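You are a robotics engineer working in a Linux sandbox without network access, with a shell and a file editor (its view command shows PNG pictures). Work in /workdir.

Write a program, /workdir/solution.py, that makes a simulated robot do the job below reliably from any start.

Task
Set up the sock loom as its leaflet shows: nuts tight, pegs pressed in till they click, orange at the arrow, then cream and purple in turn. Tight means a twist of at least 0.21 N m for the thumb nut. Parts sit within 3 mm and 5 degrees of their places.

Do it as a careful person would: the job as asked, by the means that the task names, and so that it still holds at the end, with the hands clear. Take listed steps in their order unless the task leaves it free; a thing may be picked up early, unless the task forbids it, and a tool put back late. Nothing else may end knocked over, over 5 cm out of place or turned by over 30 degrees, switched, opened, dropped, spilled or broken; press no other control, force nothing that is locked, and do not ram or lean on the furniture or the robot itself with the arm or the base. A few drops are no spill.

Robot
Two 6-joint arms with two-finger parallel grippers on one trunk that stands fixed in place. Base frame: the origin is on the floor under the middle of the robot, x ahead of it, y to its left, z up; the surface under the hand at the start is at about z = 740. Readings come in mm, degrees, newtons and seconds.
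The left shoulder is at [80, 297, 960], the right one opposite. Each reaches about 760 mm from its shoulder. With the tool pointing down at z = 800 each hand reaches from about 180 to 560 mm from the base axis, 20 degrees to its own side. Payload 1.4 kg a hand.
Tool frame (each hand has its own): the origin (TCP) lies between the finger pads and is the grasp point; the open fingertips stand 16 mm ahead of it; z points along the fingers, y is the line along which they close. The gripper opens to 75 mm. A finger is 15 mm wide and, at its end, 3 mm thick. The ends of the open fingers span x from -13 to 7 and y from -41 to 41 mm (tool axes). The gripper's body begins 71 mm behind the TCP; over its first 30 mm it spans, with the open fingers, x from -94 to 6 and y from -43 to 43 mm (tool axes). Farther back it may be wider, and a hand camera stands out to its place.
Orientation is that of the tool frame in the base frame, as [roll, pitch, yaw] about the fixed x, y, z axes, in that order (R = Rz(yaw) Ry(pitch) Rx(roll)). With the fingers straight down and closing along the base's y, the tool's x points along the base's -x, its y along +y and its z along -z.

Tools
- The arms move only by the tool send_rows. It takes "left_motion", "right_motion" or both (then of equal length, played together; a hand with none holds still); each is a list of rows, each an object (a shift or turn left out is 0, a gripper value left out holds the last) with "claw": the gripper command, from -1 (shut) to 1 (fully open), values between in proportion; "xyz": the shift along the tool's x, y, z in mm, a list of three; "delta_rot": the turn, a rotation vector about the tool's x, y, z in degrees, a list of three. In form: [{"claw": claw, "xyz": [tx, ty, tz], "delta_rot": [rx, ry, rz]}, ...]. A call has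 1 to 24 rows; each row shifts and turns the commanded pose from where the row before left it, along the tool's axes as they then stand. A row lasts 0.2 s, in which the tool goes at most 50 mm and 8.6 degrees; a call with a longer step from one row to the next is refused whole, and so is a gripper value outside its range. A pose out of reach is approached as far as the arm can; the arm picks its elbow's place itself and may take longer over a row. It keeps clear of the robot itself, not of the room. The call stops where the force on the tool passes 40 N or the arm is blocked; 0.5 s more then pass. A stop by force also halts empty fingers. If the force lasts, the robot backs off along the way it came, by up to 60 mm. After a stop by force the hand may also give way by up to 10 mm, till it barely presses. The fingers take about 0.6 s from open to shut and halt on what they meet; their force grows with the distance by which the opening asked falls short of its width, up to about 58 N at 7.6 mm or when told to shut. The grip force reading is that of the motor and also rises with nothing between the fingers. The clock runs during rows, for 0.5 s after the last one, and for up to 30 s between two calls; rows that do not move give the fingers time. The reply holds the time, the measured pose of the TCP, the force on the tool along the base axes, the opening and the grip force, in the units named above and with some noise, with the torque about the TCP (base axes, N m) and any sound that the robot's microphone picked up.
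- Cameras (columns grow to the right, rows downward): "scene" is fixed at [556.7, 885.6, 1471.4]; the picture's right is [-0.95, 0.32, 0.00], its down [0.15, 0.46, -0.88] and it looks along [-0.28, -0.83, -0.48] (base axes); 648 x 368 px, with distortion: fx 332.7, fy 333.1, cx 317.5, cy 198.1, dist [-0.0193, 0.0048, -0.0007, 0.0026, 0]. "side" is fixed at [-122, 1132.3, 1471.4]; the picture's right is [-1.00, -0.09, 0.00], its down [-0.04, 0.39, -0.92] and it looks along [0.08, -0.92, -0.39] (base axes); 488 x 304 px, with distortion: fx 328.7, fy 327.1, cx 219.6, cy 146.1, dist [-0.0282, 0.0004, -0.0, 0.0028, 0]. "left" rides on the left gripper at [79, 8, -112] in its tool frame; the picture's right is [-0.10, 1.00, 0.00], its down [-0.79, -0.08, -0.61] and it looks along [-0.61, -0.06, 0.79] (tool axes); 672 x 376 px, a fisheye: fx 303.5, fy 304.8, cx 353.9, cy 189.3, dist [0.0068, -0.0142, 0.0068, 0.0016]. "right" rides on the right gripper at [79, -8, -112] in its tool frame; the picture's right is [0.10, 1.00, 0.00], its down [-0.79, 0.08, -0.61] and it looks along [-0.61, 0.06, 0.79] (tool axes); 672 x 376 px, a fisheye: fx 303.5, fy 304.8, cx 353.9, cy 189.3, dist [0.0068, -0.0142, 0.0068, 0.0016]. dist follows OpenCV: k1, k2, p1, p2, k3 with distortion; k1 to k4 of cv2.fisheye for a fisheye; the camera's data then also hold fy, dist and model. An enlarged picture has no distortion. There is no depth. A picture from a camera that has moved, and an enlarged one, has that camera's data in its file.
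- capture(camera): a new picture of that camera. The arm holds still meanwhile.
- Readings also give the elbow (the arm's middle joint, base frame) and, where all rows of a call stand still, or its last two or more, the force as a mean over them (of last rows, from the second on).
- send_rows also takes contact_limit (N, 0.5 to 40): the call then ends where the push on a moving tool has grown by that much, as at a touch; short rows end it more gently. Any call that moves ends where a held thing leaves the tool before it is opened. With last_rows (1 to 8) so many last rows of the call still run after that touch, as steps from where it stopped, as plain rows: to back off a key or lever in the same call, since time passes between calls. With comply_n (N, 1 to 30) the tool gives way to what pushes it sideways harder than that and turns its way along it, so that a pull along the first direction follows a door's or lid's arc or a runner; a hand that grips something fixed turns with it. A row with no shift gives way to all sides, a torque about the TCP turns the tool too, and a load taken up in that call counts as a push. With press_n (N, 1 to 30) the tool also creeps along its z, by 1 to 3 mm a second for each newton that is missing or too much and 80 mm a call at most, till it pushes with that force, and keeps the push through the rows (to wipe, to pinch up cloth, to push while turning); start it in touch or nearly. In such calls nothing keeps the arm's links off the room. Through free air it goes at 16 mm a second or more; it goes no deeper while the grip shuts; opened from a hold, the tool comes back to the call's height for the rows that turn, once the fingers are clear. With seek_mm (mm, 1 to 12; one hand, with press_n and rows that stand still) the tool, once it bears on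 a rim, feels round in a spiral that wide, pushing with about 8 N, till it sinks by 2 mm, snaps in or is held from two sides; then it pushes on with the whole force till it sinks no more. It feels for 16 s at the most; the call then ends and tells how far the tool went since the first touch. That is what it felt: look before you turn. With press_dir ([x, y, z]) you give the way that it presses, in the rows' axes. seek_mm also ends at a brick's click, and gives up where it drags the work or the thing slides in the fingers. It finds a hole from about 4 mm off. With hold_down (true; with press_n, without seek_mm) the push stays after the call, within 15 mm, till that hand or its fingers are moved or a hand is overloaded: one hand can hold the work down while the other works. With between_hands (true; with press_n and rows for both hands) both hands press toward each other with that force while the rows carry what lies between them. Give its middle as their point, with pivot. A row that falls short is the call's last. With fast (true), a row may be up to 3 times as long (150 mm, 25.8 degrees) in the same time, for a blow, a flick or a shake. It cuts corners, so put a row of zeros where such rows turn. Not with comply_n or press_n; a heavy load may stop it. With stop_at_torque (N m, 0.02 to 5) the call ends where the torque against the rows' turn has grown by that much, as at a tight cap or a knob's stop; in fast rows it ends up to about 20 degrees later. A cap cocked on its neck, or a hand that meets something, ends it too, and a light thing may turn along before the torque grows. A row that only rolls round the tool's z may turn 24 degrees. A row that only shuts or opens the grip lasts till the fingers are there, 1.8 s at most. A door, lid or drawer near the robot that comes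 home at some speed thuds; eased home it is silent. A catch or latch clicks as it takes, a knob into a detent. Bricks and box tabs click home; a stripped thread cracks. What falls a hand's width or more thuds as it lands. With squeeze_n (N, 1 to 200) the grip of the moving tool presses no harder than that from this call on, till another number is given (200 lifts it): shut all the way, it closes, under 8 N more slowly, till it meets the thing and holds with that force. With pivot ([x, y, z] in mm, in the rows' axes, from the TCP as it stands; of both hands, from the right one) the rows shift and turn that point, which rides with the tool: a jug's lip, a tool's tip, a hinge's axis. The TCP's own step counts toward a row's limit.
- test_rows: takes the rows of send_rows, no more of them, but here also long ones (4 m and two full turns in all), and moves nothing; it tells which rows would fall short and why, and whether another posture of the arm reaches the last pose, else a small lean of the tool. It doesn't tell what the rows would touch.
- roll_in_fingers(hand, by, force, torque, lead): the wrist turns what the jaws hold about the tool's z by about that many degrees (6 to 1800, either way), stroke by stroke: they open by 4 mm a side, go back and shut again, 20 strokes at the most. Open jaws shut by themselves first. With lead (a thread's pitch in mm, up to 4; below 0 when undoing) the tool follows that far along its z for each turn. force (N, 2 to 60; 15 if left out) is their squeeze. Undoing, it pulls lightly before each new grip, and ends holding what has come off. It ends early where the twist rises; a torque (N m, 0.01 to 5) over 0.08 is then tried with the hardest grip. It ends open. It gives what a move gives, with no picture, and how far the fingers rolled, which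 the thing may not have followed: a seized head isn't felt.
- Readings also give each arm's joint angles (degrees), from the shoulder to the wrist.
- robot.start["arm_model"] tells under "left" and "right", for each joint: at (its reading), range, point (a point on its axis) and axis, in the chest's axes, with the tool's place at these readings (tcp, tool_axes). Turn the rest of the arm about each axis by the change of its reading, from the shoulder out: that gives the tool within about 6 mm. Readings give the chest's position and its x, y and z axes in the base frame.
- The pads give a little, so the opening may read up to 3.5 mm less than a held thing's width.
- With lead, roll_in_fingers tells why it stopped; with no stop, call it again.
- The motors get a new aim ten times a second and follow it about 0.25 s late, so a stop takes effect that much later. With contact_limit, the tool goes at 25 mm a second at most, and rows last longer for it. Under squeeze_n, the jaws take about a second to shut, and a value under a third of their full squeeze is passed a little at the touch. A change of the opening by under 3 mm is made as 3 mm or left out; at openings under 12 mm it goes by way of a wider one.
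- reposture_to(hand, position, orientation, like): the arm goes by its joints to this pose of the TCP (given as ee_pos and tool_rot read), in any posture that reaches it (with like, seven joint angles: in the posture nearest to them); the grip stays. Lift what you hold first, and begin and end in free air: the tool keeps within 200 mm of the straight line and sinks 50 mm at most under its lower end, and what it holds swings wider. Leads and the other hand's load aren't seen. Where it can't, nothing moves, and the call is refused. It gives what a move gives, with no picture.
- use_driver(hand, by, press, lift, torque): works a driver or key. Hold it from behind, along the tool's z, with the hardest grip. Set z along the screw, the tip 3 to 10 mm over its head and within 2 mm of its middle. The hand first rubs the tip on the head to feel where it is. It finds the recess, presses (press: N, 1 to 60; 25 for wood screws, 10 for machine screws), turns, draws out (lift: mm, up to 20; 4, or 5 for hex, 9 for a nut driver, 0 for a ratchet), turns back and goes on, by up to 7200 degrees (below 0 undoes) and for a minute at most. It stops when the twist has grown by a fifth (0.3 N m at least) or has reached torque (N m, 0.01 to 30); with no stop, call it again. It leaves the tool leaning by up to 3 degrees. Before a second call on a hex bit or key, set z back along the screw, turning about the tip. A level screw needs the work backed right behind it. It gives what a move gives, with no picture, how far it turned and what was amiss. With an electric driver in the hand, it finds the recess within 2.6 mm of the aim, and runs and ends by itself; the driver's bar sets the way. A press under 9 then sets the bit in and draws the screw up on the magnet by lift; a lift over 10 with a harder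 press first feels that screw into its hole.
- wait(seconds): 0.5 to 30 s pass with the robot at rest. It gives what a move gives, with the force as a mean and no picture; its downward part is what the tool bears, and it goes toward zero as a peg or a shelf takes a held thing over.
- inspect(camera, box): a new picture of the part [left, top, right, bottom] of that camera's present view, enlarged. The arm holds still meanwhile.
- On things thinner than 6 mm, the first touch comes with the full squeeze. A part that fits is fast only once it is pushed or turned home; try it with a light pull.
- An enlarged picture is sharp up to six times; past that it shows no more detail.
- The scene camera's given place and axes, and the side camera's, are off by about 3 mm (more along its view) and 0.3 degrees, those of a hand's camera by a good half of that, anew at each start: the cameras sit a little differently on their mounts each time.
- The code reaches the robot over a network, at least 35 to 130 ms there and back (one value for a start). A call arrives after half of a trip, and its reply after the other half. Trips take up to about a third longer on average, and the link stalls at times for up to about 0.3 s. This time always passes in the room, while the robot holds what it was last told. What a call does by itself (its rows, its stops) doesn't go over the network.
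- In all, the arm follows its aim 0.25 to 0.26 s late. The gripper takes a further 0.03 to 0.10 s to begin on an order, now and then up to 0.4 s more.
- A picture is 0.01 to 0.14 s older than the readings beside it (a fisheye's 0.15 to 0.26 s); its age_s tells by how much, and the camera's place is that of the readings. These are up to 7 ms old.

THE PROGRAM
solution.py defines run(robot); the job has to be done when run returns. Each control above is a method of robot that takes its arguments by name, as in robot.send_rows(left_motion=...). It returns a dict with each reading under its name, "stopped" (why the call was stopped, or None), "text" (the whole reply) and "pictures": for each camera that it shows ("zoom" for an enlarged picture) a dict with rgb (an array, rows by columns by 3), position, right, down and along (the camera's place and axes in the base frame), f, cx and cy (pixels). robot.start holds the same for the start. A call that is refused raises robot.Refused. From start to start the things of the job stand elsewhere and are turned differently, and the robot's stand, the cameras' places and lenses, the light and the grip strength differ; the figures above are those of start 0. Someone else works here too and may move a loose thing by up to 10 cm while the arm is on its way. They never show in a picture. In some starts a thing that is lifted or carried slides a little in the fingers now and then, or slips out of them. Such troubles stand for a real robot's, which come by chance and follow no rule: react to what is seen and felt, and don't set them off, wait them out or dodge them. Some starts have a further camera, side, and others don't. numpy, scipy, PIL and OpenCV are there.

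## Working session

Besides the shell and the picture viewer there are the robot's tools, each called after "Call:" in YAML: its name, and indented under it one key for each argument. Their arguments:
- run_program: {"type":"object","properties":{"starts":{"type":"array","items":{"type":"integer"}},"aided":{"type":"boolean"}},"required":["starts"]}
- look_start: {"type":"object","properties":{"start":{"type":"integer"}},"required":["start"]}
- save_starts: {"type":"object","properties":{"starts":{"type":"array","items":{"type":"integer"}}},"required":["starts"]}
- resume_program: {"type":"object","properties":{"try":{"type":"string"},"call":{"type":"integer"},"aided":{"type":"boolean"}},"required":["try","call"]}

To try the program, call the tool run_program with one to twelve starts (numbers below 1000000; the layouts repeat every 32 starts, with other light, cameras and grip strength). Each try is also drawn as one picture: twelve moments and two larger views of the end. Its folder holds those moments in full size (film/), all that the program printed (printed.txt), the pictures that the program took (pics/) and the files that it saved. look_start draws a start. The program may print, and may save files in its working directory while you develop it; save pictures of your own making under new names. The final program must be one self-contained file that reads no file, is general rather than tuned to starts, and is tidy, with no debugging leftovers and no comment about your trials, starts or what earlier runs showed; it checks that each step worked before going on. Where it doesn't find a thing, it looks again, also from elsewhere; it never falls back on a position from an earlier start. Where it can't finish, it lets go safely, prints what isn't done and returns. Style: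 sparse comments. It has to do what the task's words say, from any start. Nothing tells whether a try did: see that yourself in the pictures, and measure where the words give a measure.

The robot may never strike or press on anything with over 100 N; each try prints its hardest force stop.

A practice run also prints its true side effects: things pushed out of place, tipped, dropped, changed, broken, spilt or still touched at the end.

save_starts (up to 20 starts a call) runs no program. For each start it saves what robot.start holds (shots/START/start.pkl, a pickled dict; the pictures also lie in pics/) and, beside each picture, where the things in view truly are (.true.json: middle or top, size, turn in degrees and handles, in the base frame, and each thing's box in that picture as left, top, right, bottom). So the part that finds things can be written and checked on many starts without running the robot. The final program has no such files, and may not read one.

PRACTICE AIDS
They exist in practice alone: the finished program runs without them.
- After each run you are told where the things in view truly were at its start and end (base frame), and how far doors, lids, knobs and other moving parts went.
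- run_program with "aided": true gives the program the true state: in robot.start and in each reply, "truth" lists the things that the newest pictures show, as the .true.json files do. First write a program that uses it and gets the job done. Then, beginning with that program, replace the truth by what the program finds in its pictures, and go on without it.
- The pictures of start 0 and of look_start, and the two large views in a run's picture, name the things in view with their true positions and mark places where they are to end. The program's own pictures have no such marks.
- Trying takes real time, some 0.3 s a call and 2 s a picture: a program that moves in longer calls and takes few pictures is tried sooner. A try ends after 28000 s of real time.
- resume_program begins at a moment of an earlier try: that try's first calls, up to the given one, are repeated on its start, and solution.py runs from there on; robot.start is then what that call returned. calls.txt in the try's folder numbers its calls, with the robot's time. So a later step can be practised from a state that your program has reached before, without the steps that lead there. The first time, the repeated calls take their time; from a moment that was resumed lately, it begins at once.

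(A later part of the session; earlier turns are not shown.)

```bash
cd /workdir && sed -n 1,330p src/g_job.py
```

```text
# ---------------------------------------------------------------- the job

PEG_HOLES = np.vstack([RAIL_HOLES, (0, 119, RAIL_Z), (0, -119, RAIL_Z)])
PLACES = {'brown': STUDS, 'brass': STUDS, 'orange': PEG_HOLES[[0]], 'purple': PEG_HOLES[[2, 4, 6, 7, 9, 11, 13]],
          'cream': PEG_HOLES[[1, 3, 5, 8, 10, 12, 14, 15]]}
NAMES = {'brown': 'bridge', 'brass': 'thumb nut', 'orange': 'orange peg', 'purple': 'purple peg', 'cream': 'cream peg'}
STROKE_STEP = 7.5
END_ON = -36.0  # the swing at which a held peg hides behind its head
LIGHT = {'peg': 4, 'bridge': 8, 'nut': 8}  # N of squeeze with which a stuck thing slips before the loom lifts
NUT_TOP = RAIL_Z + 15
TIGHT = 0.38  # N m over the free-running twist, with a margin for the joints' friction


def part(hole):
    """Which part a peg hole is in: 0 for the rails, 1 or -1 for a bridge."""
    return int(np.sign(hole[1])) if abs(hole[0]) < 10 else 0


def nearest(places, point):
    return min(places, key=lambda place: norm((place - point)[:2]))


def in_loom(peg):
    tip = peg.foot()
    return peg.standing() and norm((nearest(PEG_HOLES, tip) - tip)[:2]) < 9 and tip[2] < RAIL_Z


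class Job:
    def __init__(self, robot):
        self.things = [peg_in(hole, None, 0.0) for hole in RACK_HOLES]
        self.arms = [Arm(robot, hand, self.things) for hand in SIDE]
        self.arm = self.arms[1]
        self.rng = np.random.default_rng(0)
        self.troubles = Trouble, robot.Refused, ValueError, cv2.error
        self.failed, self.tight, self.presses, self.unclicked = [], [], [], []
        self.grasp, self.relays, self.fitters = None, 0, {}

    def use(self, arm):
        if arm is not self.arm:
            self.arm.travel(PARK)
            self.arm, arm.cov = arm, arm.cov + np.diag(4 * BOARD_DRIFT) ** 2

    def loose(self, colour):
        return [t for t in self.things if t.colour == colour and not t.fixed]

    def open_places(self, colour):
        fitted = [t.p for t in self.things if t.fixed and t.colour == colour]
        return [place for place in PLACES[colour] if all(norm((place - p)[:2]) > 6 for p in fitted)]

    def places_for(self, thing):
        """Pegs that look alike click either in the rails or in a bridge, so each tries the rails first."""
        places = self.open_places(thing.colour)
        if thing.kind != 'peg':
            return places
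        untried = [hole for hole in places if part(hole) not in thing.refused] or places
        return [hole for hole in untried if not part(hole)] or untried

    def lying(self):
        return [t for t in self.things if not t.fixed and not t.standing()]

    def beside(self, others, gap):
        """Other things that lie this near to these."""
        return [t for t in self.lying() if t not in others and self.open_places(t.colour) and any(overlap(t, other) > -gap for other in others)]

    def fix(self, thing):
        thing.fixed = True
        self.things.append(thing)

    def forget(self, gone):
        self.things[:] = [t for t in self.things if t not in gone]

    # -- knowing where things are

    def observe(self):
        view = self.arm.look()
        if norm(np.sqrt(np.diag(view.cov)[:3])) < 8:
            self.note_standing(view)
            self.note_lying(view)
        return view

    def note_standing(self, view):
        sites = [(hole, None) for hole in RACK_HOLES] + [(hole, c) for c in PEG_COLOURS for hole in self.open_places(c)]
        for hole, due in sites:
            if unit(view.pos - hole)[2] < 0.6 or not view.sees(hole + lathe((0, 7))).all():
                continue
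            there = [t for t in self.things if t.standing() and norm((t.p - hole)[:2]) < 5]
            if hole_shade(view, hole, np.eye(3), 4.2) < 0.6:
                self.forget(there)
            elif view.sees(hole + 44 * UP) and (there or due):
                peg = standing_peg(view, hole)
                if due and peg.colour == due:
                    peg = max((fit(view, peg_in(hole + z * UP, due), (1, 1, 2), (2, 2, 2), (2.5, 1.5, 1, 0.8)) for z in (0, 6)),
                              key=lambda t: t.score)
                if peg.score > max([t.score for t in there], default=0.7) and due in (None, peg.colour):
                    peg.refused = sum((t.refused for t in there), ())
                    self.forget(there)
                    self.things.append(peg)

    def note_lying(self, view):
        lying = self.lying()
        shown = {t: view.sees(t.beads()[:, :3]).mean() * (unit(view.pos - t.p)[2] > 0.6) for t in lying}
        raised = [t for t in self.things if t not in lying and not 0 < t.score < 0.45]
        if self.arm.held:
            raised.append(self.arm.held.carried(*self.arm.pose()))
        screens = view.project(np.vstack([STUDS] + [t.beads()[:, :3] for t in raised if t.colour]))

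        def screened(thing, reach):
            return norm(screens - view.project(thing.middle()), axis=1).min() < reach * view.scale(thing.middle())

        missing = [t for t in lying if shown[t] == 1 and not screened(t, 25)]
        for thing in lying_things(view, [t for t in lying if shown[t] > 0.7]):
            mirage = cover(view, thing, [t for t in raised if t.colour in (None, thing.colour)]) > 0.4
            if mirage or screened(thing, 7) or any(overlap(t, thing) > 5 for t in raised if t.fixed):
                continue
            rivals = [t for t in self.things if t in lying and overlap(t, thing) > 5]
            same = [t.trust for t in rivals if alike(t, thing)]
            missing = [t for t in missing if t not in rivals]
            if same or all(thing.score > t.score - 0.05 or shown[t] == 1 and norm(t.middle() - thing.middle()) > 7 for t in rivals):
                thing.trust = min(3, 1 + max(same, default=0))
                thing.refused = sum((t.refused for t in rivals if t.colour == thing.colour), ())
                self.forget(rivals)
                self.things.append(thing)
        for thing in missing:
            thing.trust -= 1 if coloured(view, thing) > 0.6 else 3
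        self.forget([t for t in missing if t.trust < 1])

    def scan(self, targets, distance=310):
        views = []
        for target in targets:
            patch = target + np.stack(grid((-55, 0, 55), (-55, 0, 55), [0]), -1)
            if views and np.any([v.sees(patch) & (unit(v.pos - patch)[:, 2] > 0.8) for v in views], 0).all():
                continue
            arms = sorted(self.arms, key=lambda arm: norm((arm.base() - target)[:2]) - 170 * (arm is self.arm))
            for arm, away in itertools.product(arms, (distance, 0.8 * distance)):
                q = arm.viewpoint(target, away, self.rng)
                if q is not None:
                    self.use(arm)
                    arm.travel(q)
                    views.append(self.observe())
                    break
        return views

    def survey(self, side, distance=310):
        self.scan([np.array([x, side * y, 757.0]) + self.rng.uniform(-1, 1, 3) * [310 - distance, 310 - distance, 0] / 2
                   for y in (400, 290, 180, 60) for x in (-165, -50, 75)], distance)

    def search(self, near):
        offsets = [(0, 0, 0), (-75, -75, 0), (75, -75, 0), (75, 75, 0), (-75, 75, 0)]
        self.scan(np.clip(near + np.array(offsets), (-190, -440, 757), (110, 410, 757)), 280)

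    # -- choosing

    def fitting(self, arm, thing):
        key = arm.hand, thing.colour, thing.refused
        if key not in self.fitters:
            self.fitters[key] = fitter(arm, thing.colour, self.places_for(thing))
        return self.fitters[key]

    def choose(self, arm, thing, direct, like=None, limit=np.inf):
        """The cheapest grasp from which the thing can be fitted directly, or else just moved."""
        grasp = grasps(thing, direct)
        grasp = some(grasp, grasp.cost < limit)
        cost = grasp.cost + sum(7 * np.exp(-(apart(grasp, p, R) / 2) ** 2) for hand, p, R in self.failed if hand == arm.hand)
        cost = cost + effort(arm, grasp.p, grasp.R, grasp.opening)
        if thing.kind == 'peg' and in_loom(thing):
            cost = cost + (lever(grasp.R, PEG_PAD) / 35) ** 2
        elif direct and np.isfinite(cost).any():
            ok = np.argsort(cost)[:min(np.isfinite(cost).sum(), 250)]
            cost, rest = np.full(len(cost), np.inf), cost[ok] + self.fitting(arm, thing)(thing, some(grasp, ok))
            cost[ok] = rest
        stay = 0 if like is None else 4 * apart(grasp, like.p, like.R)
        return some(grasp._replace(cost=cost), (cost + stay).argmin())

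    def best_rest(self, arm, held, grasp):
        """Where to lay the thing down so that one of the arms can fit it from there."""
        cost, p, R, lying = rests(arm, held, grasp.by_head, grasp.opening)
        middle = np.mean([other.base()[1] for other in self.arms])
        best = np.inf, None, None, None
        for k in np.argsort(cost + 2.5 * self.rng.gumbel(size=len(cost)))[:50]:
            if cost[k] < best[0]:
                there = lying.carried(p[k], R[k])
                onward = min(self.choose(other, there, True, limit=1.5).cost for other in self.arms)
                total = cost[k] + min(onward, 60 + abs(there.p[1] - middle) / 20)
                best = min(best, (total, p[k], R[k], lying), key=lambda option: option[0])
        return best

    def plan(self, things, to_fit):
        """A good way to take one of these things: the arm, the thing, the grasp and whether it is fitted from that."""
        def rank(way):
            grasp, arm, thing = way
            return grasp.cost + (arm is not self.arm) - 5 * min(thing.score, 0.8) - 5 * bool(thing.refused) + 3 * thing.doubtful()

        self.fitters.clear()
        for grasp, arm, thing in sorted([(self.choose(arm, t, to_fit), arm, t) for t in things for arm in self.arms], key=rank):
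            cost, direct = grasp.cost, to_fit
            for carrier in self.arms if to_fit and cost > 22 and not in_loom(thing) else ():
                carry = self.choose(carrier, thing, False)
                if carry.cost + 12 < cost:
                    total = carry.cost + self.best_rest(carrier, in_hand(thing, carry), carry)[0] + 6 + 5 * self.relays
                    if total < cost:
                        cost, grasp, arm, direct = total, carry, carrier, False
            if np.isfinite(cost):
                return arm, thing, grasp, direct
        return None

    def advance(self, colour):
        """Fits one thing of this colour, brings one to where it can be fitted from, or clears the way for one."""
        things = [t for t in self.loose(colour) if in_loom(t)] or self.loose(colour)
        seats = [seated(colour, spot) for spot in self.open_places(colour)]
        blockers = self.beside(seats, 2)
        for daring, choice in ((0, blockers), (1.5, blockers), (0, things), (1.5, things), (0, self.beside(things + seats, 20)), (3, things)):
            for arm in self.arms:
                arm.daring = daring
            way = self.plan(choice, choice is things)
            if way:
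                break
        else:
            self.forget([t for t in things if not t.standing()])
            raise Trouble('no %s can be taken' % NAMES[colour])
        arm, thing, grasp, direct = way
        self.take(arm, thing, grasp, direct)
        self.relays = 0 if direct else self.relays + 1
        if in_loom(thing):
            arm.heard = ''
            arm.grip(0)
            if self.seat(nearest(PEG_HOLES, thing.p)):
                return
        else:
            arm.rise(14, step=4)
            arm.rise(16)
        if not direct:
            self.lay()
        elif thing.kind == 'peg':
            self.fit_peg()
        else:
            self.fit_on_stud()

    # -- handling

    def take(self, arm, thing, grasp, direct):
        self.use(arm)
        arm.sync()
        for _ in range(4):
            self.grasp = grasp
            if abs(arm.opening - max(grasp.opening, HOVER_OPENING)) > 3:
                arm.grip(max(grasp.opening, HOVER_OPENING))
            arm.travel(arm.joints(grasp.p + HOVER * UP, grasp.R))
            self.observe()
            near = [t for t in self.loose(thing.colour) if norm(t.middle() - thing.middle()) < 25 and in_loom(t) == in_loom(thing)]
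            if near:
                thing = min(near, key=lambda t: norm(t.middle() - thing.middle()))
            if not near or thing.doubtful():
                self.forget([thing])
                raise Trouble('the %s is not where it was' % NAMES[thing.colour])
            grasp = self.choose(arm, thing, direct, grasp)
            if not np.isfinite(grasp.cost):
                raise Trouble('the %s cannot be taken as planned' % NAMES[thing.colour])
            if apart(grasp, self.grasp.p, self.grasp.R) < 1.6:
                break
        else:
            raise Trouble('no steady plan for the grasp')
        self.grasp = grasp
        arm.line(grasp.p + 17 * UP, grasp.R, step=8, claw=grasp.opening)
        arm.settle(grasp.p + 17 * UP, grasp.R, PEG_PAD, tol=1.0, tries=3)
        arm.line(grasp.p + 0.7 * UP, grasp.R, step=2.5)
        if norm(arm.settle(grasp.p, grasp.R, PEG_PAD, tol=0.9, tries=3)[:3]) > 3.5:
            raise Trouble('the fingers do not get down')
        p, R = arm.pose()
        arm.grip(0, 18)
        if abs(arm.opening - grasp.width) > 1.7:
            raise Trouble('the fingers did not shut on the %s' % NAMES[thing.colour])
        self.forget([thing])
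        arm.held = in_hand(thing, grasp._replace(p=p, R=R))

    def check_load(self, depth_sd=0.2):
        arm = self.arm
        swings = range(-45, 46, 15) if arm.held.kind == 'peg' else (-14, 0, 14)
        if arm.measure(depth_sd=depth_sd) < 0.85 and arm.measure(swings, 2.0) < CLEAR_FIT:
            raise Trouble('the %s is not to be made out in the fingers' % NAMES[arm.held.colour])

    def release(self, opening):
        self.arm.held = None
        self.arm.grip(opening)
        self.arm.rise(HOVER)

    def lay(self):
        arm = self.arm
        cost, p, R, lying = self.best_rest(arm, arm.held, self.grasp)
        if not np.isfinite(cost):
            raise Trouble('there is no room to lay it down')
        turn = logm(arm.held.R @ lying.R.T)
        path = np.array([p + R @ (lying.foot() - lying.moved(lying.p, expm(turn * t) @ lying.R).foot()) for t in np.linspace(1, 0, 10)])
        arm.travel(arm.joints(path[0] + 20 * UP, R))
        self.observe()
        arm.line(path[0] + 8 * UP, R, step=6)
        if norm(turn) > 0.03:
            arm.grip(0, 8)
        arm.line(path[0] + UP, R, step=2.5)
        arm.follow(arm.joints(path + 0.7 * UP, np.broadcast_to(R, (len(path), 3, 3))))
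        self.things.append(lying.carried(*arm.pose()))
        self.release(self.grasp.opening)
        self.observe()

    def swipe(self, goal):
        arm = self.arm
        path, R, out, gain = plan_swipe(arm, goal)
        arm.travel(arm.joints(path[0] + 7 * out + 16 * UP, R))
        self.observe()
        arm.grip(0, 5)
        arm.line(path[0] + 7 * out + UP, R, step=3)
        arm.settle(path[0] + 7 * out, R, PEG_PAD, tol=1.0, tries=2)
        path = np.vstack([path[0] + 3 * out, path])
        ahead = np.outer(np.linspace(0, 3, len(path)).clip(0, 1), arm.strain(arm.held.foot(), -0.6 * out))
        arm.follow(arm.joints(path, np.broadcast_to(R, (len(path), 3, 3))), ahead)
        arm.settle(path[-1], R, PEG_PAD, tol=1.2, tries=2)
        arm.line(path[-1] + 5 * out, R, step=3)
        arm.grip(0)
        arm.held = arm.held.swung(gain)
        arm.rise(25)
        found = arm.measure(np.linspace(-gain, 15 * np.sign(gain), 7), 2.0) > CLEAR_FIT
        if not found or swing(arm.held) < -22:
            arm.held = arm.held.swung(END_ON - swing(arm.held) if gain > 0 else 0)
            raise Trouble('the peg is not to be made out in the fingers')

    def aim(self, last):
        """Swings the peg until a hole can take it; gives that hole and the hand's yaw, or None if none is in reach."""
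        arm, holes = self.arm, self.places_for(self.arm.held)
        for swipes in range(5):
            cost, yaw = insertions(arm, holes, arm.held.p, [swing(arm.held)])
            swiped = swipe_costs(insertions(arm, holes, arm.held.p, PEG_LEANS)[0].min(0))
```

```bash
cd /workdir && sed -n 331,620p src/g_job.py; cat dbg.py dbg2.py x14.py build.sh
```

```text
            if cost.min() < swiped.min() + 3 + 2 * swipes or not np.isfinite(swiped.min()) or swipes == 4:
                break
            self.swipe(PEG_LEANS[swiped.argmin()])
        k = np.argmin(cost[:, 0] - [2 * np.array_equal(hole, last) for hole in holes])
        return (holes[k], yaw[k, 0]) if np.isfinite(cost[k, 0]) else (None, None)

    def fit_peg(self):
        arm, hole, offset, slid = self.arm, None, np.zeros(2), bool(self.arm.held.refused)
        for attempt in range(18):
            last, (hole, yaw) = hole, self.aim(hole)
            if hole is None:
                return self.lay()
            again, b = np.array_equal(hole, last), swing(arm.held)
            R = arm.upright(tool(yaw, b))
            arm.travel(arm.joints(hole + (15 if again else 21) * UP - R @ arm.held.foot(), R), claw=0, squeeze_n=200)
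            view = arm.look()
            self.check_load(2.0 if slid else 0.2)
            if abs(swing(arm.held) - b) > 6:
                continue
            spot = min([hole] + list(view.on_plane(dark_spots(view)[:, :2], RAIL_Z)), key=lambda P: 2.5 if P is hole else norm(P - hole))
            offset = offset * again + (attempt > 2) * self.rng.normal(0, 0.5, 2)
            off = self.enter(spot, yaw, offset)
            slid = off is None
            if off is not None:
                offset = np.clip(0.6 * offset - (0.3, 0.5) * np.clip(off[:2], -3, 3), -1.6, 1.6)
                arm.rise(RAIL_Z + 12 - arm.tip()[2], step=4)
            elif self.seat(spot):
                return
        raise Trouble('the peg does not go in')

    def slide_in(self, mark, R, offset, way, tilt):
        """Lands the held thing tilted and short of the mark, drags it along way so that it dips in, and straightens it."""
        arm, t = self.arm, np.linspace(0, 1, 5)[1:, None]
        tip, leaning = arm.held.foot(), expm(np.radians(tilt) * (1 - np.vstack([0, t]))) @ R
        start = mark + offset - 2 * way - leaning[0] @ tip
        arm.line(start + 8 * UP, leaning[0], step=6, rest=0)
        arm.line(start + 3 * UP, leaning[0], step=2.5)
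        arm.settle(start + 3 * UP, leaning[0], tip, tol=0.7, weights=(1, 1, 0.5, 0.3, 0.3, 0.1), tries=4)
        arm.line(start - 2 * UP, leaning[0], step=2)
        drag = arm.joints(start - 2 * UP + t * (6 * way - 2 * UP), leaning[[0] * 4])
        straighten = arm.joints(mark + (1 - t) * offset - (4 + 3 * t) * UP + (4 - 3 * t) * way - leaning[1:] @ tip, leaning[1:])
        arm.follow(np.vstack([drag, straighten]), arm.strain(tip, -2 * UP))

    def enter(self, hole, yaw, offset):
        """Tries the peg's tip in the hole; gives how far off it is, unless it sank."""
        arm, axes = self.arm, rot('z', yaw)
        arm.heard = ''
        self.slide_in(hole, arm.upright(tool(yaw, swing(arm.held))), axes[:, :2] @ offset, -axes[:, 0], -8 * axes[:, 1])
        held, view = arm.held, arm.look()
        seen = arm.measure(view=view) > 0.6
        off = (arm.tip() - hole) @ axes
        arm.held = arm.held if off[2] > -5 else held
        dipped = seen and off[2] < -1.7 and abs(off[1]) < 2 and -2 < off[0] < 4.5
        return None if 'snap' in arm.heard or dipped or off[2] < -7 and norm(off[:2]) < 3.5 else off

    def press(self, hole, forces, sway=0.0):
        """Pushes harder and harder until the peg clicks or strays; gives the depth of its tip once the push is off."""
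        arm = self.arm
        tip, R, force = arm.held.foot(), arm.pose()[1], 0
        with contextlib.suppress(Trouble):
            for force in np.minimum(forces, 18 / np.abs(arm.strain(tip, UP)).max()) if 'snap' not in arm.heard else ():
                arm.push(tip, force, sway)
                off, tilt = arm.tip() - hole, norm(logm(arm.pose()[1] @ R.T))
                if 'snap' in arm.heard or tilt > 0.2 or norm(off[:2]) > 5 + force / 3 or off[2] < -16 - force / 2:
                    break
            arm.push(tip, force / 3)
        arm.push(tip, 0)
        return RAIL_Z - arm.tip()[2]

    def seat(self, hole):
        """Presses the peg home, or leaves it standing for a fresh grip. False if it has come out again."""
        arm, key = self.arm, tuple(nearest(PEG_HOLES, hole))
        depth = self.press(hole, (4, 8, 12, 16, 20))
        if depth > 3 and 'snap' not in arm.heard:
            depth = self.press(hole, (14, 22, 31), 0.35)
        clicked = 'snap' in arm.heard
        self.presses += [key] * bool(depth > 7)
        hopeless = not clicked and depth > 7 and (self.presses.count(key) > 5 or len(arm.held.refused) > 4)
        if not clicked and not hopeless and arm.draws_out(LIGHT['peg']):
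            arm.held.refused += (part(hole),) * bool(8 < depth < 14)
            self.presses = [other for other in self.presses if other != key]
            self.fitters.clear()
            return False
        peg = self.leave(hole, clicked or hopeless)
        self.unclicked += [peg] * hopeless
        self.release(25)
        return True

    def leave(self, hole, for_good):
        peg = peg_in(hole + 3 * UP * (not for_good), self.arm.held.colour, 0.5)
        peg.refused, peg.fixed = self.arm.held.refused, for_good
        self.things.append(peg)
        return peg

    def fit_on_stud(self):
        arm, kind, colour = self.arm, self.arm.held.kind, self.arm.held.colour
        arm.grip(0)
        self.check_load(2.0)
        studs, P, poses = zip(*[(stud, p, R) for stud in self.open_places(colour) for p, R in seatings(colour, stud)])
        turned = np.array(poses) @ arm.held.R.T
        cost = effort(arm, P - turned @ arm.held.p, turned, self.grasp.opening, (4, 14))
        if not np.isfinite(cost.min()):
            raise Trouble('the %s cannot be brought to a stud' % kind)
        stud, pose, ahead = studs[cost.argmin()], poses[cost.argmin()], np.array([1.0, 0, 0])

        def hand(height, twist=3.0):
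            R = rot('z', np.sign(stud[1]) * np.asarray(twist)) @ pose @ arm.held.R.T
            return stud + np.multiply.outer(height, UP) - R @ arm.held.foot(), R

        for attempt in range(24):
            if attempt % 3 == 0:
                arm.travel(arm.joints(*hand(14 if attempt else 20)))
                arm.look()
                self.check_load()
            aside = rot('z', 90 + 137.5 * attempt) @ ahead * 0.9 * np.sqrt(attempt % 12)
            self.slide_in(stud, hand(0)[1], aside, ahead, np.array([0, -3 if kind == 'bridge' else -7, 0]))
            if arm.tip()[2] < stud[2] - 4.5 and norm((arm.tip() - stud)[:2]) < 6:
                break
            arm.rise(stud[2] + 8 - arm.tip()[2], step=4)
        else:
            raise Trouble('the %s does not go onto the stud' % kind)
        if kind == 'bridge':
            self.drop_between_rails(hand)
        arm.push(arm.held.foot(), 3)
        arm.push(arm.held.foot(), 0)
        self.fix(seated(colour, stud))
        self.release(self.grasp.opening)

    def drop_between_rails(self, hand):
        """Rests the bridge's high edge on the far rail and twists it off."""
        arm = self.arm
        for start, end in ((3, -2), (5, -3), (3, -5), (7, 0), (2, -7), (5, -5)):
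            arm.line(*hand(-10, start), step=3)
            heights = np.r_[-12, -14, -16, [-17.5] * 7, -19, -20.5, -22, -23.5]
            twists = np.r_[[start] * 3, np.linspace(start, end, 7), np.linspace(end, (start + end) / 2, 4)]
            with contextlib.suppress(Trouble):
                arm.follow(arm.joints(*hand(heights, twists)), np.outer(ramp(heights, -11, -17), arm.strain(arm.held.foot(), -2 * UP)))
            if arm.tip()[2] < RAIL_Z - 6:
                return
        raise Trouble('the bridge does not go between the rails')

    def tighten(self, stud):
        nut = next(t for t in self.things if t.fixed and t.kind == 'nut' and norm((t.p - stud)[:2]) < 6)
        arm = max(self.arms, key=lambda arm: strokes(arm, stud + UP)[0])
        _, turns, pad = strokes(arm, stud + UP)
        if turns is None:
            raise Trouble('the nut is out of reach')
        self.use(arm)
        turns = rot('z', -np.arange(0, 10 * len(turns) - 9, STROKE_STEP / 2)) @ turns[0]

        def joints(steps, lift=0.0):
            return arm.joints(nut.p + (lift - 5) * UP - turns[steps] @ pad, turns[steps])

        arm.grip(44)
        arm.travel(joints(0, 25))
        arm.look()
        arm.line(nut.p - 5 * UP - turns[0] @ pad, turns[0], step=3)
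        readings, total, strained = [], 0, 0
        while total < 12 * 360:
            arm.settle(nut.p - 5 * UP - turns[0] @ pad, turns[0], pad, tol=1.4, tries=3)
            arm.grip(0, 48 if strained else 28)
            if not 22 < arm.opening < 31:
                self.forget([nut] * (total == 0 and arm.opening < 10))
                raise Trouble('the fingers missed the nut')
            k = 0
            while k < len(turns) - 2:
                steps = np.arange(k, min(k + (2 if strained else 25 if total < 4 * 360 else 11), len(turns)), 1 if strained else 2)[1:]
                turned = (steps[-1] - k) * STROKE_STEP / 2
                nut.p[2] = max(NUT_TOP, nut.p[2] - turned / 360)
                arm.follow(joints(steps), slack=10, rest=1)
                k, total = steps[-1], total + turned
                twist = arm.twist - (np.percentile(readings, 40) if len(readings) > 4 else 0.15)
                if twist > TIGHT and strained:
                    self.tight.append(tuple(stud))
                    nut.p[2] = NUT_TOP
                    arm.play([arm.motor], rest=2)
                    return self.release(44)
                if twist > 0.12 and not strained:
                    arm.grip(0, 48)
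                strained = 6 if twist > 0.12 else max(strained - 1, 0)
                readings += [arm.twist] * (not strained)
            arm.grip(44)
            arm.follow(joints(np.r_[k:0:-2, 0]))
        raise Trouble('the nut does not tighten')

    def recover(self):
        arm = self.arm
        arm.sync()
        self.fitters.clear()
        near = arm.pose()[0] if self.grasp is None or arm.held else self.grasp.p
        if self.grasp is not None:
            self.failed.append((arm.hand, self.grasp.p, self.grasp.R))
        if arm.held and arm.opening > 5:
            held = arm.held.carried(*arm.pose())
            on_loom = np.all(np.abs(held.foot()[:2]) < (50, 200)) and held.foot()[2] < (RAIL_Z if held.kind == 'peg' else STUD_Z) - 1
            if not on_loom or arm.draws_out(LIGHT[held.kind]):
                arm.rise(12, step=3)
                arm.rise(20)
                arm.sync()
                return self.lay()
            if in_loom(held):
                self.leave(nearest(PEG_HOLES, held.foot()), 'snap' in arm.heard)
        self.release(max(arm.opening + 7, 22))
        arm.sync()
        self.search(near)

    def attempt(self, action, *arguments):
        """Runs one step, and after trouble gets the hand empty and clear again."""
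        for step in [lambda: action(*arguments)] + [self.recover] * 4:
            try:
                step()
                break
            except self.troubles as trouble:
                print('Trouble:', trouble)
        self.grasp = None if self.arm.held is None else self.grasp
        return self.arm.held is None

    def get_ready(self):
        for arm in self.arms:
            arm.sync()
        for arm in self.arms:
            self.use(arm)
            arm.calibrate()

    def complete(self, colour):
        """Fills all places of this colour; tells whether that worked."""
        searches = 0
        for _ in range(6 * len(PLACES[colour]) + 10):
            slack = [stud for stud in STUDS if colour == 'brass' and tuple(stud) not in self.tight
                     and not any(np.array_equal(stud, place) for place in self.open_places(colour))]
            if slack:
                step = self.tighten, slack[0]
            elif not self.open_places(colour):
                return True
            elif self.loose(colour):
                step = self.advance, colour
            elif searches < 6:
                searches += 1
                step = self.survey, (1, -1)[(colour == 'cream') == searches % 2], 260
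            else:
                break
            if not self.attempt(*step):
                break
        return False

    def review(self):
        """Looks over the loom and reopens the place of any peg whose hole shows empty."""
        for y in (-80, 80):
            for view in self.scan([np.array([0.0, y, RAIL_Z])], 270):
                spots = view.on_plane(dark_spots(view)[:, :2], RAIL_Z)
                self.forget([t for t in self.things if t.fixed and t.kind == 'peg' and np.any(norm((spots - t.p)[:, :2], axis=1) < 2)])

    def work(self):
        for _ in range(3):
            try:
                self.get_ready()
                break
            except self.troubles as trouble:
                print('Trouble:', trouble)
        else:
            return
        for side in (-1, 1):
            self.attempt(self.survey, side)
        if all(self.complete(colour) for colour in PLACES):
            self.attempt(self.review)
            all(self.complete(colour) for colour in PEG_COLOURS)

    def finish(self):
        arm = self.arm
        for step in ([lambda: self.release(arm.opening + 12)] if arm.held else []) + [lambda: arm.travel(PARK)]:
            with contextlib.suppress(*self.troubles):
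                step()
        missing = ['%d x %s not fitted' % (len(self.open_places(c)), NAMES[c]) for c in PLACES if self.open_places(c)]
        missing += ['a thumb nut not tight'] * (2 - len(self.tight)) + ['a %s did not click' % NAMES[t.colour] for t in self.unclicked]
        print('Not done: ' + '; '.join(missing) if missing else 'The loom is set up.')


def run(robot):
    job = Job(robot)
    job.work()
    job.finish()
# ---- debugging layer
import pickle, time, re, builtins, resource
LOG=open('log.txt','w')
def print(*a): builtins.print(*a,file=LOG,flush=True)
np.set_printoptions(precision=1, suppress=True, linewidth=170)
NVIEW=[0]; TAG=['']; LAST={}; VERBOSE=1
def _picture(self, box):
    r=self.listen(self.robot.inspect(camera=self.hand, box=[int(v) for v in box])); pic=r['pictures']['zoom']
    view=View(pic,self.mount,self.opening); LAST['pic']=(pic,r.get('truth')); view.n=NVIEW[0]; NVIEW[0]+=1
    return view
Arm.picture=_picture
def _logged(f):
    def g(self,*a,**k):
        p,R=self.pose(); view=f(self,*a,**k); p1,R1=self.pose(); pic,truth=LAST['pic']
        d=dict(n=view.n,tag=TAG[0],hand=self.hand,f=pic['f'],cx=pic['cx'],cy=pic['cy'],pos=view.pos,axes=view.axes,tool=(p1,R1),before=(p,R),opening=self.opening,holes=getattr(view,'holes',-1),tint=self.tint,mount=self.mount,edges=getattr(view,'edges',-1),
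               q=self.q,motor=self.motor,cmd=self.cmd,errors=self.errors,truth=truth,t=LAST.get('t'),things=[(t.kind,t.colour,t.p,t.R,t.score) for t in self.things],
               held=None if self.held is None else (self.held.kind,self.held.colour,self.held.p,self.held.R,self.held.score))
        with open('views.pkl','ab') as fh: pickle.dump(d,fh)
        if VERBOSE>1 and d['holes']>=0: print('  view',view.n,TAG[0],self.hand,'holes',view.holes,'edges',getattr(view,'edges',0),'jump',p1-p,'%.2f'%np.degrees(norm(logm(R1@R.T))))
        return view
    return g
Arm.look=_logged(Arm.look); Arm.zoom=_logged(Arm.zoom)
def note(view,things):
    with open('extra.pkl','ab') as fh: pickle.dump((view.n,[(t.kind,t.colour,t.p,t.R,t.score) for t in things]),fh)
_read=Arm.read
class TimeUp(BaseException): pass
CAP=[4600]
def read(self,reply,halted=False):
    LAST['t']=reply['time_s']; self.reply=reply
    if reply['time_s']>CAP[0]: CAP[0]=1e9; raise TimeUp()
    odd=[l for l in reply['text'].split('\n') if l and not re.match(r'(left|right)_(ee_pos|tool_rot|ft_force|torque|width|grasp_force|joint angles|elbow): [^a-z]*$|chest|time_s|stops so far|(left|right)_mean force|(left|right) joints allow',l)]
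    if odd and reply['time_s']>0 and VERBOSE: print('      ! t%.0f'%reply['time_s'],*odd)
    return _read(self,reply,halted)
Arm.read=read
def info(a,tag,*more):
    r=a.reply;h=a.hand;p,R=a.pose()
    print(tag,'t%.1f'%r['time_s'],p,'F',np.array(r[h+'_ft_force']),'e',a.cmd-a.motor,'w',a.opening,r[h+'_grasp_force'],*more)
# ---- job tracing
import traceback
def T(): return 't%.0f'%LAST.get('t',0)
def deg(R):
    y=heading(R[:,1])-90; Q=rot('z',-y)@R
    return 'yaw %.0f lean %.0f side %.0f'%((y+180)%360-180,np.degrees(np.arctan2(Q[0,2],-Q[2,2])),np.degrees(np.arcsin(R[2,1])))
def desc(t): return '%s%s %s h%.0f e%.0f s%.2f'%(t.colour,' STAND' if t.standing() else '',t.middle(),heading(-t.R[:,2] if t.kind=='peg' else t.R[:,0]),np.degrees(np.arcsin(t.R[2,2 if t.kind=='peg' else 0])),t.score)
def wrap(cls,name,before=None,after=None):
    f=getattr(cls,name)
    def g(self,*a,**k):
        old=TAG[0]
        if cls is Job and name!='observe': TAG[0]=name
        if before: before(self,*a,**k)
        try: r=f(self,*a,**k)
        finally: TAG[0]=old
        if after: after(self,r,*a,**k)
        return r
    setattr(cls,name,g)
def held(a):
    h=a.held; return 'p %s b %.1f side %.1f'%(h.p,swing(h),np.degrees(np.arcsin(-h.R[1,2]))) if h.kind=='peg' else 'p %s'%h.p
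wrap(Job,'take',lambda s,arm,t,g,f:print(T(),'PICK' if f else 'CARRY',arm.hand,desc(t),deg(g.R),'open %d w %.0f cost %.1f d%.1f'%(g.opening,g.width,g.cost,arm.daring),'head' if g.by_head else '','v%d'%NVIEW[0]),
     lambda s,r,arm,t,g,f:print('   got w %.1f'%arm.opening,held(arm),'' if apart(s.grasp,g.p,g.R)<1 else 'replanned '+deg(s.grasp.R)))
wrap(Job,'swipe',lambda s,goal:print('   swipe to',goal,'from %.0f'%swing(s.arm.held)))
_ps=plan_swipe
def plan_swipe(arm,goal):
    r=_ps(arm,goal); print('      wall',r[0][-1],deg(r[1]),'gain %.0f n %d'%(r[3],len(r[0]))); return r
wrap(Arm,'measure',None,lambda a,r,*x,**k:print('      measure %.2f'%r,held(a),'v%d'%(NVIEW[0]-1)))
def post_enter(s,r,hole,yaw,o): print('   enter',hole[:2],'yaw %.0f q2 %.0f'%(yaw,s.arm.q[2]),o,'seen',rot('z',-yaw)@(s.arm.tip()-hole),'IN' if r is None else 'miss')
wrap(Job,'enter',None,post_enter)
wrap(Arm,'draws_out',None,lambda a,r,f:print('   draws_out',f,r,'w %.1f'%a.opening,T()))
wrap(Job,'review',None,lambda s,r:print(T(),'review v%d'%NVIEW[0]))
def pre_push(a,point,force,sway=0): LAST['F']=max(LAST.get('F',0),force)
wrap(Arm,'push',pre_push)
wrap(Job,'press',lambda s,*a:LAST.update(F=0),lambda s,r,h,f,sway=0:print('   %s F %.0f'%('rock' if sway else 'press',LAST['F']),'depth %.1f'%r,'SNAP' if 'snap' in s.arm.heard else 'none',s.arm.held.refused))
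def post_slide(s,r,mark,R,off,way,tilt):
    if s.arm.held.kind!='peg': print('   slide',mark[1],'q2 %.0f'%s.arm.q[2],off[:2],'->',s.arm.tip()-mark)
wrap(Job,'slide_in',None,post_slide)
def pre_rails(s,hand): LAST['rails']=[]; LAST['tw']=[]
wrap(Job,'drop_between_rails',pre_rails,lambda s,r,h:print('   rails',LAST.pop('rails')))
def post_follow(a,r,path,*x,**k):
    if 'rails' in LAST and len(path)==14 and x: LAST['rails'].append(round(float(a.tip()[2]),1))
wrap(Arm,'follow',None,post_follow)
wrap(Job,'lay',None,lambda s,r:print('   laid',deg(s.arm.pose()[1]),s.arm.pose()[0]))
wrap(Job,'fit_on_stud',None,lambda s,r:print('   on stud',deg(s.arm.pose()[1]),T()))
wrap(Job,'tighten',lambda s,stud:(LAST.update(tw=[]),print(T(),'tighten',stud)),lambda s,r,stud:print('   tight',s.arm.hand,deg(s.arm.pose()[1]),len(LAST['tw']),np.array(LAST['tw'][-14:]).round(2).tolist()))
wrap(Arm,'follow',None,lambda a,r,*x,**k:LAST['tw'].append(a.twist) if k.get('slack')==10 else None)
wrap(Job,'survey',None,lambda s,r,*a:print(T(),'survey',{c:len(s.loose(c)) for c in list(PLACES)+[None]},'v%d'%NVIEW[0]))
wrap(Job,'recover',lambda s:print('   recover',T(),s.arm.pose()[0],'w',s.arm.opening,'v%d'%NVIEW[0],LAST.pop('rails','')))
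wrap(Job,'fit_peg')
def logged_things(s,r):
    with open('after.pkl','ab') as fh: pickle.dump((r.n,[(t.kind,t.colour,t.p,t.R,t.score) for t in s.things]),fh)
wrap(Job,'observe',None,logged_things)
def summary(s,r): print('END',T(),'open',{c:len(s.open_places(c)) for c in PLACES},'tight',len(s.tight),'fails',len(s.failed),'cpu %.0f'%time.process_time(),'MB',resource.getrusage(0).ru_maxrss//1024)
wrap(Job,'finish',None,summary)

_print=print
def print(*a):
    _print(*a)
    if a and a[0]=='Trouble:' and not isinstance(a[1],Trouble): _print(traceback.format_exc())
def run(robot):
    job=Job(robot)
    try: job.work()
    except TimeUp: print('TIME UP')
    except Exception: print('CRASH',traceback.format_exc())
    job.finish()
# ---- experiment: bridges, nuts, light pull
CAP[0]=1350
def tighten(self,stud): self.tight.append(tuple(stud))
Job.tighten=tighten
_pf=Job.places_for
def places_for(self,thing):
    k=len(thing.refused)
    if thing.colour=='purple' and k<3: return list(PEG_HOLES[[[1,3,5],[14,15],[8,10,12]][k]])
    return self.open_places(thing.colour)
Job.places_for=places_for
_leave=Job.leave
def leave(self,hole,for_good):
    arm=self.arm
    if for_good:
        p,R=arm.pose()
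        for f in (4,6,9):
            r=arm.draws_out(f); print('   PULLTEST',f,r)
            if not r: arm.grip(25)
            arm.line(p+UP,R,step=2.5); arm.settle(p,R,PEG_PAD,tol=0.9,tries=3)
            if r: break
            arm.grip(0); arm.push(arm.held.foot(),0)
    return _leave(self,hole,for_good)
Job.leave=leave
def work(self):
    self.get_ready()
    for side in (-1,1): self.attempt(self.survey,side)
    self.complete('brown'); self.complete('brass')
    for _ in range(12):
        if len(self.open_places('purple'))<6 or not self.attempt(self.advance,'purple'): break
Job.work=work
#!/bin/sh
cd /workdir; cat src/*.py "$@" > solution.py; python3 -m py_compile solution.py
```

```bash
cd /workdir && cat lg.py && for d in runs/031_start*; do echo "== $d"; grep -nE "press|rock|draws_out|PULLTEST|enter" $d/log.txt | head -24; done | cut -c1-130 | head -190
```

```text
import sys,re
# compact log: lg.py RUN [from_t] [to_t]
L=open('/workdir/runs/%s/log.txt'%sys.argv[1]).read().split('\n'); a=float(sys.argv[2]) if len(sys.argv)>2 else 0; b=float(sys.argv[3]) if len(sys.argv)>3 else 1e9
t=0; out=[]
for l in L:
    m=re.match(r't(\d+) ',l)
    if m: t=int(m.group(1))
    if not a<=t<=b: continue
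    l=re.sub(r'\s+',' ',l.strip()).replace('[ ','[')
    m=re.match(r'measure (\S+) p \[(.*?)\]( b (\S+) side (\S+))? (v\d+)',l)
    if m: out[-1]+=' m%s%s'%(m.group(1)[1:],'(%s,%s)%s'%(m.group(4).split('.')[0],m.group(5).split('.')[0],m.group(6)) if m.group(3) else m.group(6)); continue
    if l.startswith('! t') and 'snap' in l: continue
    if l.startswith('wall') or l.startswith('got') or l.startswith('recover') or l.startswith('laid') or l.startswith('on stud'): out[-1]+=' | '+l; continue
    if out and out[-1].startswith(l[:30]) and l.startswith('Trouble'): out[-1]+='+'; continue
    out.append(l.replace('the commanded pose is now the measured one',''))
print('\n'.join(out))
== runs/031_start1
== runs/031_start11
41:   enter [-33.  60.] yaw -55 q2 71 [0. 0.] seen [-3.1 -0.6 -2.3] miss
44:   enter [-33.  60.] yaw -55 q2 74 [0.9 0.3] seen [  1.3   0.2 -10.6] IN
45:   press F 20 depth 11.5 none ()
46:   rock F 31 depth 12.0 none ()
47:   draws_out 4 True w 13.2 t455
50:   enter [ -0.2 119.3] yaw -47 q2 82 [0. 0.] seen [  0.4   0.  -10.9] IN
51:   press F 20 depth 11.0 none (0,)
52:   rock F 31 depth 11.0 none (0,)
53:   draws_out 4 True w 13.2 t497
59:   enter [32.9 60. ] yaw -48 q2 77 [-0.9 -0.4] seen [  0.5   0.1 -10.9] IN
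60:   press F 20 depth 10.1 none (0, 1)
61:   rock F 31 depth 10.1 none (0, 1)
62:   draws_out 4 True w 13.2 t558
65:   enter [-33.  30.] yaw -57 q2 77 [0.1 0.3] seen [ 2.  -0.1 -3.5] IN
67:   press F 12 depth 9.9 SNAP (0, 1, 0)
68:   draws_out 4 True w 13.2 t581
69:   PULLTEST 4 True
77:   enter [-33.  60.] yaw -55 q2 57 [0. 0.] seen [-0.4  1.  -1.9] IN
78:   press F 20 depth 0.8 none ()
79:   draws_out 4 True w 13.2 t674
85:   enter [-33.   60.1] yaw -55 q2 66 [0. 0.] seen [  0.8  -0.2 -11.1] IN
86:   press F 20 depth 11.1 none ()
87:   rock F 31 depth 11.1 none ()
88:   draws_out 4 True w 13.2 t737
== runs/031_start12
48:   enter [-33.1  59.9] yaw 19 q2 103 [0. 0.] seen [ 0.8  0.4 -9.2] IN
49:   press F 20 depth 11.3 none ()
50:   rock F 31 depth 11.5 none ()
51:   draws_out 4 True w 13.2 t536
54:   enter [   0. -119.] yaw -9 q2 96 [0. 0.] seen [ 2.9 -0.6 -0.8] miss
57:   enter [   0. -119.] yaw -9 q2 97 [-0.9  0.3] seen [-0.  -0.5 -8.7] IN
58:   press F 20 depth 10.5 none (0,)
59:   rock F 31 depth 10.6 none (0,)
60:   draws_out 4 True w 13.2 t595
63:   enter [32.9 -0. ] yaw 8 q2 84 [-1.   0.4] seen [ 0.4  0.1 -9.9] IN
64:   press F 20 depth 10.3 none (0, -1)
65:   rock F 31 depth 10.2 none (0, -1)
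66:   draws_out 4 True w 13.2 t634
69:   enter [32.9 30. ] yaw 12 q2 82 [-0.1 -0.1] seen [ 1.2  0.2 -3. ] IN
71:   press F 12 depth 10.5 SNAP (0, -1, 0)
72:   draws_out 4 True w 13.2 t662
73:   PULLTEST 4 True
84:   enter [-33.   0.] yaw 10 q2 107 [0. 0.] seen [-0.1 -1.8 -2.1] IN
85:   press F 20 depth 1.5 none ()
86:   draws_out 4 True w 13.2 t769
89:   enter [-33.   0.] yaw 10 q2 106 [0. 0.] seen [  0.7   0.5 -10. ] IN
90:   press F 20 depth 12.6 none ()
91:   rock F 31 depth 13.1 none ()
92:   draws_out 4 True w 13.2 t811
== runs/031_start13
65:   enter [-33.1  60. ] yaw -37 q2 68 [0. 0.] seen [  0.9   0.2 -10.9] IN
66:   press F 20 depth 11.0 none ()
67:   rock F 31 depth 10.8 none ()
68:   draws_out 4 True w 13.3 t702
71:   enter [ -0.6 119.3] yaw -30 q2 66 [0. 0.] seen [  1.5  -0.  -10.6] IN
72:   press F 20 depth 10.7 none (0,)
73:   rock F 31 depth 11.1 none (0,)
74:   draws_out 4 True w 13.3 t744
80:   enter [32.9 60. ] yaw -33 q2 62 [0. 0.] seen [  0.4   0.2 -10.5] IN
81:   press F 20 depth 9.9 none (0, 1)
82:   rock F 24 depth 9.8 none (0, 1)
83:   draws_out 4 True w 13.3 t804
86:   enter [-32.9  30. ] yaw -40 q2 75 [-0.3  0.4] seen [ 2.3 -0.2 -2.8] IN
88:   press F 16 depth 9.6 SNAP (0, 1, 0)
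89:   draws_out 4 True w 13.2 t830
90:   PULLTEST 4 True
98:   enter [-33.   60.1] yaw -37 q2 67 [0. 0.] seen [  0.8   0.3 -10.8] IN
99:   press F 20 depth 10.7 none ()
100:   rock F 31 depth 11.1 none ()
101:   draws_out 4 True w 13.3 t930
104:   enter [ -0.5 118.8] yaw -30 q2 65 [0. 0.] seen [  0.6  -0.4 -10.5] IN
105:   press F 20 depth 10.6 none (0,)
106:   rock F 31 depth 11.0 none (0,)
107:   draws_out 4 True w 13.3 t971
== runs/031_start14
47:   enter [-33.  60.] yaw -37 q2 70 [0. 0.] seen [ -0.2  -0.2 -10.8] IN
48:   press F 20 depth 10.8 none ()
49:   rock F 31 depth 11.1 none ()
50:   draws_out 4 True w 13.7 t506
53:   enter [  0. 119.] yaw -30 q2 75 [0. 0.] seen [  0.   -0.3 -10.2] IN
54:   press F 20 depth 9.9 none (0,)
55:   rock F 31 depth 10.0 none (0,)
56:   draws_out 4 True w 13.7 t551
62:   enter [32.9 60. ] yaw -33 q2 75 [0. 0.] seen [-0.6  0.7 -9.9] IN
63:   press F 20 depth 9.7 none (0, 1)
64:   rock F 20 depth 10.7 none (0, 1)
65:   draws_out 4 True w 13.3 t611
68:   enter [-33.1  30. ] yaw -39 q2 88 [ 0.6 -0.4] seen [ 4.  -0.3 -2.7] IN
70:   press F 16 depth 9.4 SNAP (0, 1, 0)
71:   draws_out 4 True w 13.3 t641
72:   PULLTEST 4 True
77:   enter [-33.1  60. ] yaw -37 q2 64 [0. 0.] seen [  1.1   0.3 -11.5] IN
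78:   press F 20 depth 11.2 none ()
79:   rock F 31 depth 13.1 none ()
80:   draws_out 4 True w 13.3 t717
83:   enter [ -0.8 119.4] yaw -30 q2 67 [0. 0.] seen [-0.1  2.4 -1.1] miss
86:   enter [  0. 119.] yaw -30 q2 73 [ 0.  -1.2] seen [  0.5  -0.4 -10.6] IN
87:   press F 20 depth 10.1 none (0,)
88:   rock F 31 depth 10.4 none (0,)
== runs/031_start2
51:   enter [-33.  60.] yaw -40 q2 70 [0. 0.] seen [  1.4   0.  -10.8] IN
52:   press F 20 depth 10.8 none ()
53:   rock F 31 depth 11.0 none ()
54:   draws_out 4 True w 13.3 t597
57:   enter [ -0.5 119.3] yaw -32 q2 72 [0. 0.] seen [  0.9   0.2 -10.8] IN
58:   press F 20 depth 10.6 none (0,)
59:   rock F 31 depth 10.8 none (0,)
60:   draws_out 4 True w 13.3 t636
66:   enter [32.9 60. ] yaw -36 q2 70 [0. 0.] seen [  0.7   0.  -10.2] IN
67:   press F 20 depth 10.4 none (0, 1)
68:   rock F 30 depth 10.4 none (0, 1)
69:   draws_out 4 True w 13.3 t697
72:   enter [-33.  30.] yaw -42 q2 80 [ 0.3 -0.6] seen [ 3.4 -1.9 -0.7] miss
75:   enter [-33.  30.] yaw -42 q2 80 [-0.6  0.9] seen [ 2.1 -0.2 -2.7] IN
77:   press F 16 depth 10.0 SNAP (0, 1, 0)
78:   draws_out 4 True w 13.3 t740
79:   PULLTEST 4 True
87:   enter [-33.  60.] yaw -40 q2 71 [0. 0.] seen [  0.9  -0.3 -11. ] IN
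88:   press F 20 depth 11.0 none ()
89:   rock F 31 depth 11.0 none ()
90:   draws_out 4 True w 13.2 t833
93:   enter [ -0.8 119.4] yaw -32 q2 75 [0. 0.] seen [  1.3   0.2 -11. ] IN
94:   press F 20 depth 11.0 none (0,)
95:   rock F 31 depth 11.1 none (0,)
== runs/031_start3
87:   enter [-33. -60.] yaw 6 q2 91 [0. 0.] seen [  0.8   0.4 -10.6] IN
88:   press F 20 depth 11.4 none ()
89:   rock F 31 depth 11.5 none ()
90:   draws_out 4 True w 13.3 t995
93:   enter [   0. -119.] yaw -1 q2 75 [0. 0.] seen [  0.5   0.6 -11.2] IN
94:   press F 20 depth 11.2 none (0,)
95:   rock F 31 depth 11.7 none (0,)
96:   draws_out 4 True w 13.3 t1035
99:   enter [ 33. -60.] yaw 6 q2 59 [0. 0.] seen [  0.2   0.2 -10. ] IN
100:   press F 20 depth 10.1 none (0, -1)
101:   rock F 31 depth 10.2 none (0, -1)
102:   draws_out 4 True w 13.3 t1081
105:   enter [-33. -30.] yaw 10 q2 82 [-0.1  0.7] seen [ 1.   0.2 -1.6] miss
108:   enter [-33.  -29.9] yaw 10 q2 83 [-1.2  0.1] seen [ 1.2 -0.  -2.9] IN
110:   press F 16 depth 10.1 SNAP (0, -1, 0)
111:   draws_out 4 True w 13.3 t1123
112:   PULLTEST 4 True
117:   enter [-33.  60.] yaw 21 q2 94 [0. 0.] seen [-0.1 -0.1  5.7] miss
123:   enter [-33. -60.] yaw 7 q2 75 [0. 0.] seen [ 3.3 -0.3  5.1] miss
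126:   enter [-33. -60.] yaw 7 q2 75 [-0.9  0.2] seen [-0.7 -1.3  5.5] miss
129:   enter [-33. -60.] yaw 7 q2 73 [-0.1  0.5] seen [ 1.6  0.1 -1.5] miss
132:   enter [-33. -60.] yaw 7 q2 72 [-0.4  0.5] seen [ 1.6  0.  -2.2] IN
133:   press F 20 depth 2.1 none ()
134:   draws_out 4 True w 13.3 t1272
== runs/031_start4
55:   enter [-33.  60.] yaw -39 q2 62 [0. 0.] seen [ -1.    0.1 -10.5] IN
56:   press F 20 depth 10.0 none ()
57:   rock F 31 depth 10.7 none ()
58:   draws_out 4 True w 13.5 t601
61:   enter [  0. 119.] yaw -33 q2 68 [0. 0.] seen [ -0.3   0.  -10. ] IN
62:   press F 20 depth 9.6 none (0,)
64:   rock F 30 depth 9.9 none (0,)
65:   draws_out 4 True w 13.5 t641
71:   enter [32.9 60. ] yaw -36 q2 62 [0. 0.] seen [ -0.3   0.1 -10.1] IN
72:   press F 20 depth 10.2 none (0, 1)
73:   rock F 21 depth 10.1 none (0, 1)
74:   draws_out 4 True w 13.4 t704
77:   enter [-33.2  30.5] yaw -42 q2 72 [-0.4 -0.5] seen [ 3.8 -0.5 -2.8] IN
79:   press F 12 depth 9.5 SNAP (0, 1, 0)
80:   draws_out 4 True w 13.5 t729
81:   PULLTEST 4 True
89:   enter [-33. -60.] yaw 14 q2 77 [0. 0.] seen [-2.8 -1.1 -0.7] miss
92:   enter [-33. -60.] yaw 14 q2 76 [0.8 0.6] seen [  0.5   0.3 -10.9] IN
93:   press F 20 depth 10.6 none ()
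94:   rock F 31 depth 10.9 none ()
95:   draws_out 4 True w 13.3 t849
98:   enter [   0. -119.] yaw 6 q2 60 [0. 0.] seen [ -1.3  -0.3 -11.9] IN
99:   press F 20 depth 11.8 none (0,)
100:   rock F 31 depth 11.9 none (0,)
== runs/031_start5
47:   enter [-32.9  60. ] yaw -32 q2 66 [0. 0.] seen [  1.8  -0.1 -11. ] IN
48:   press F 20 depth 10.9 none ()
49:   rock F 31 depth 11.1 none ()
50:   draws_out 4 True w 13.9 t520
53:   enter [ -0.3 119.4] yaw -24 q2 61 [0. 0.] seen [  1.1  -0.3 -10.9] IN
54:   press F 20 depth 10.9 none (0,)
55:   rock F 31 depth 11.2 none (0,)
56:   draws_out 4 True w 13.7 t563
62:   enter [32.9 60.1] yaw -28 q2 78 [0. 0.] seen [ 0.9  0.1 -8.7] IN
63:   press F 20 depth 10.3 none (0, 1)
64:   rock F 24 depth 10.1 none (0, 1)
65:   draws_out 4 True w 13.7 t622
68:   enter [33. 90.] yaw -26 q2 82 [ 0.7 -0. ] seen [ 1.8  0.2 -1.5] miss
```

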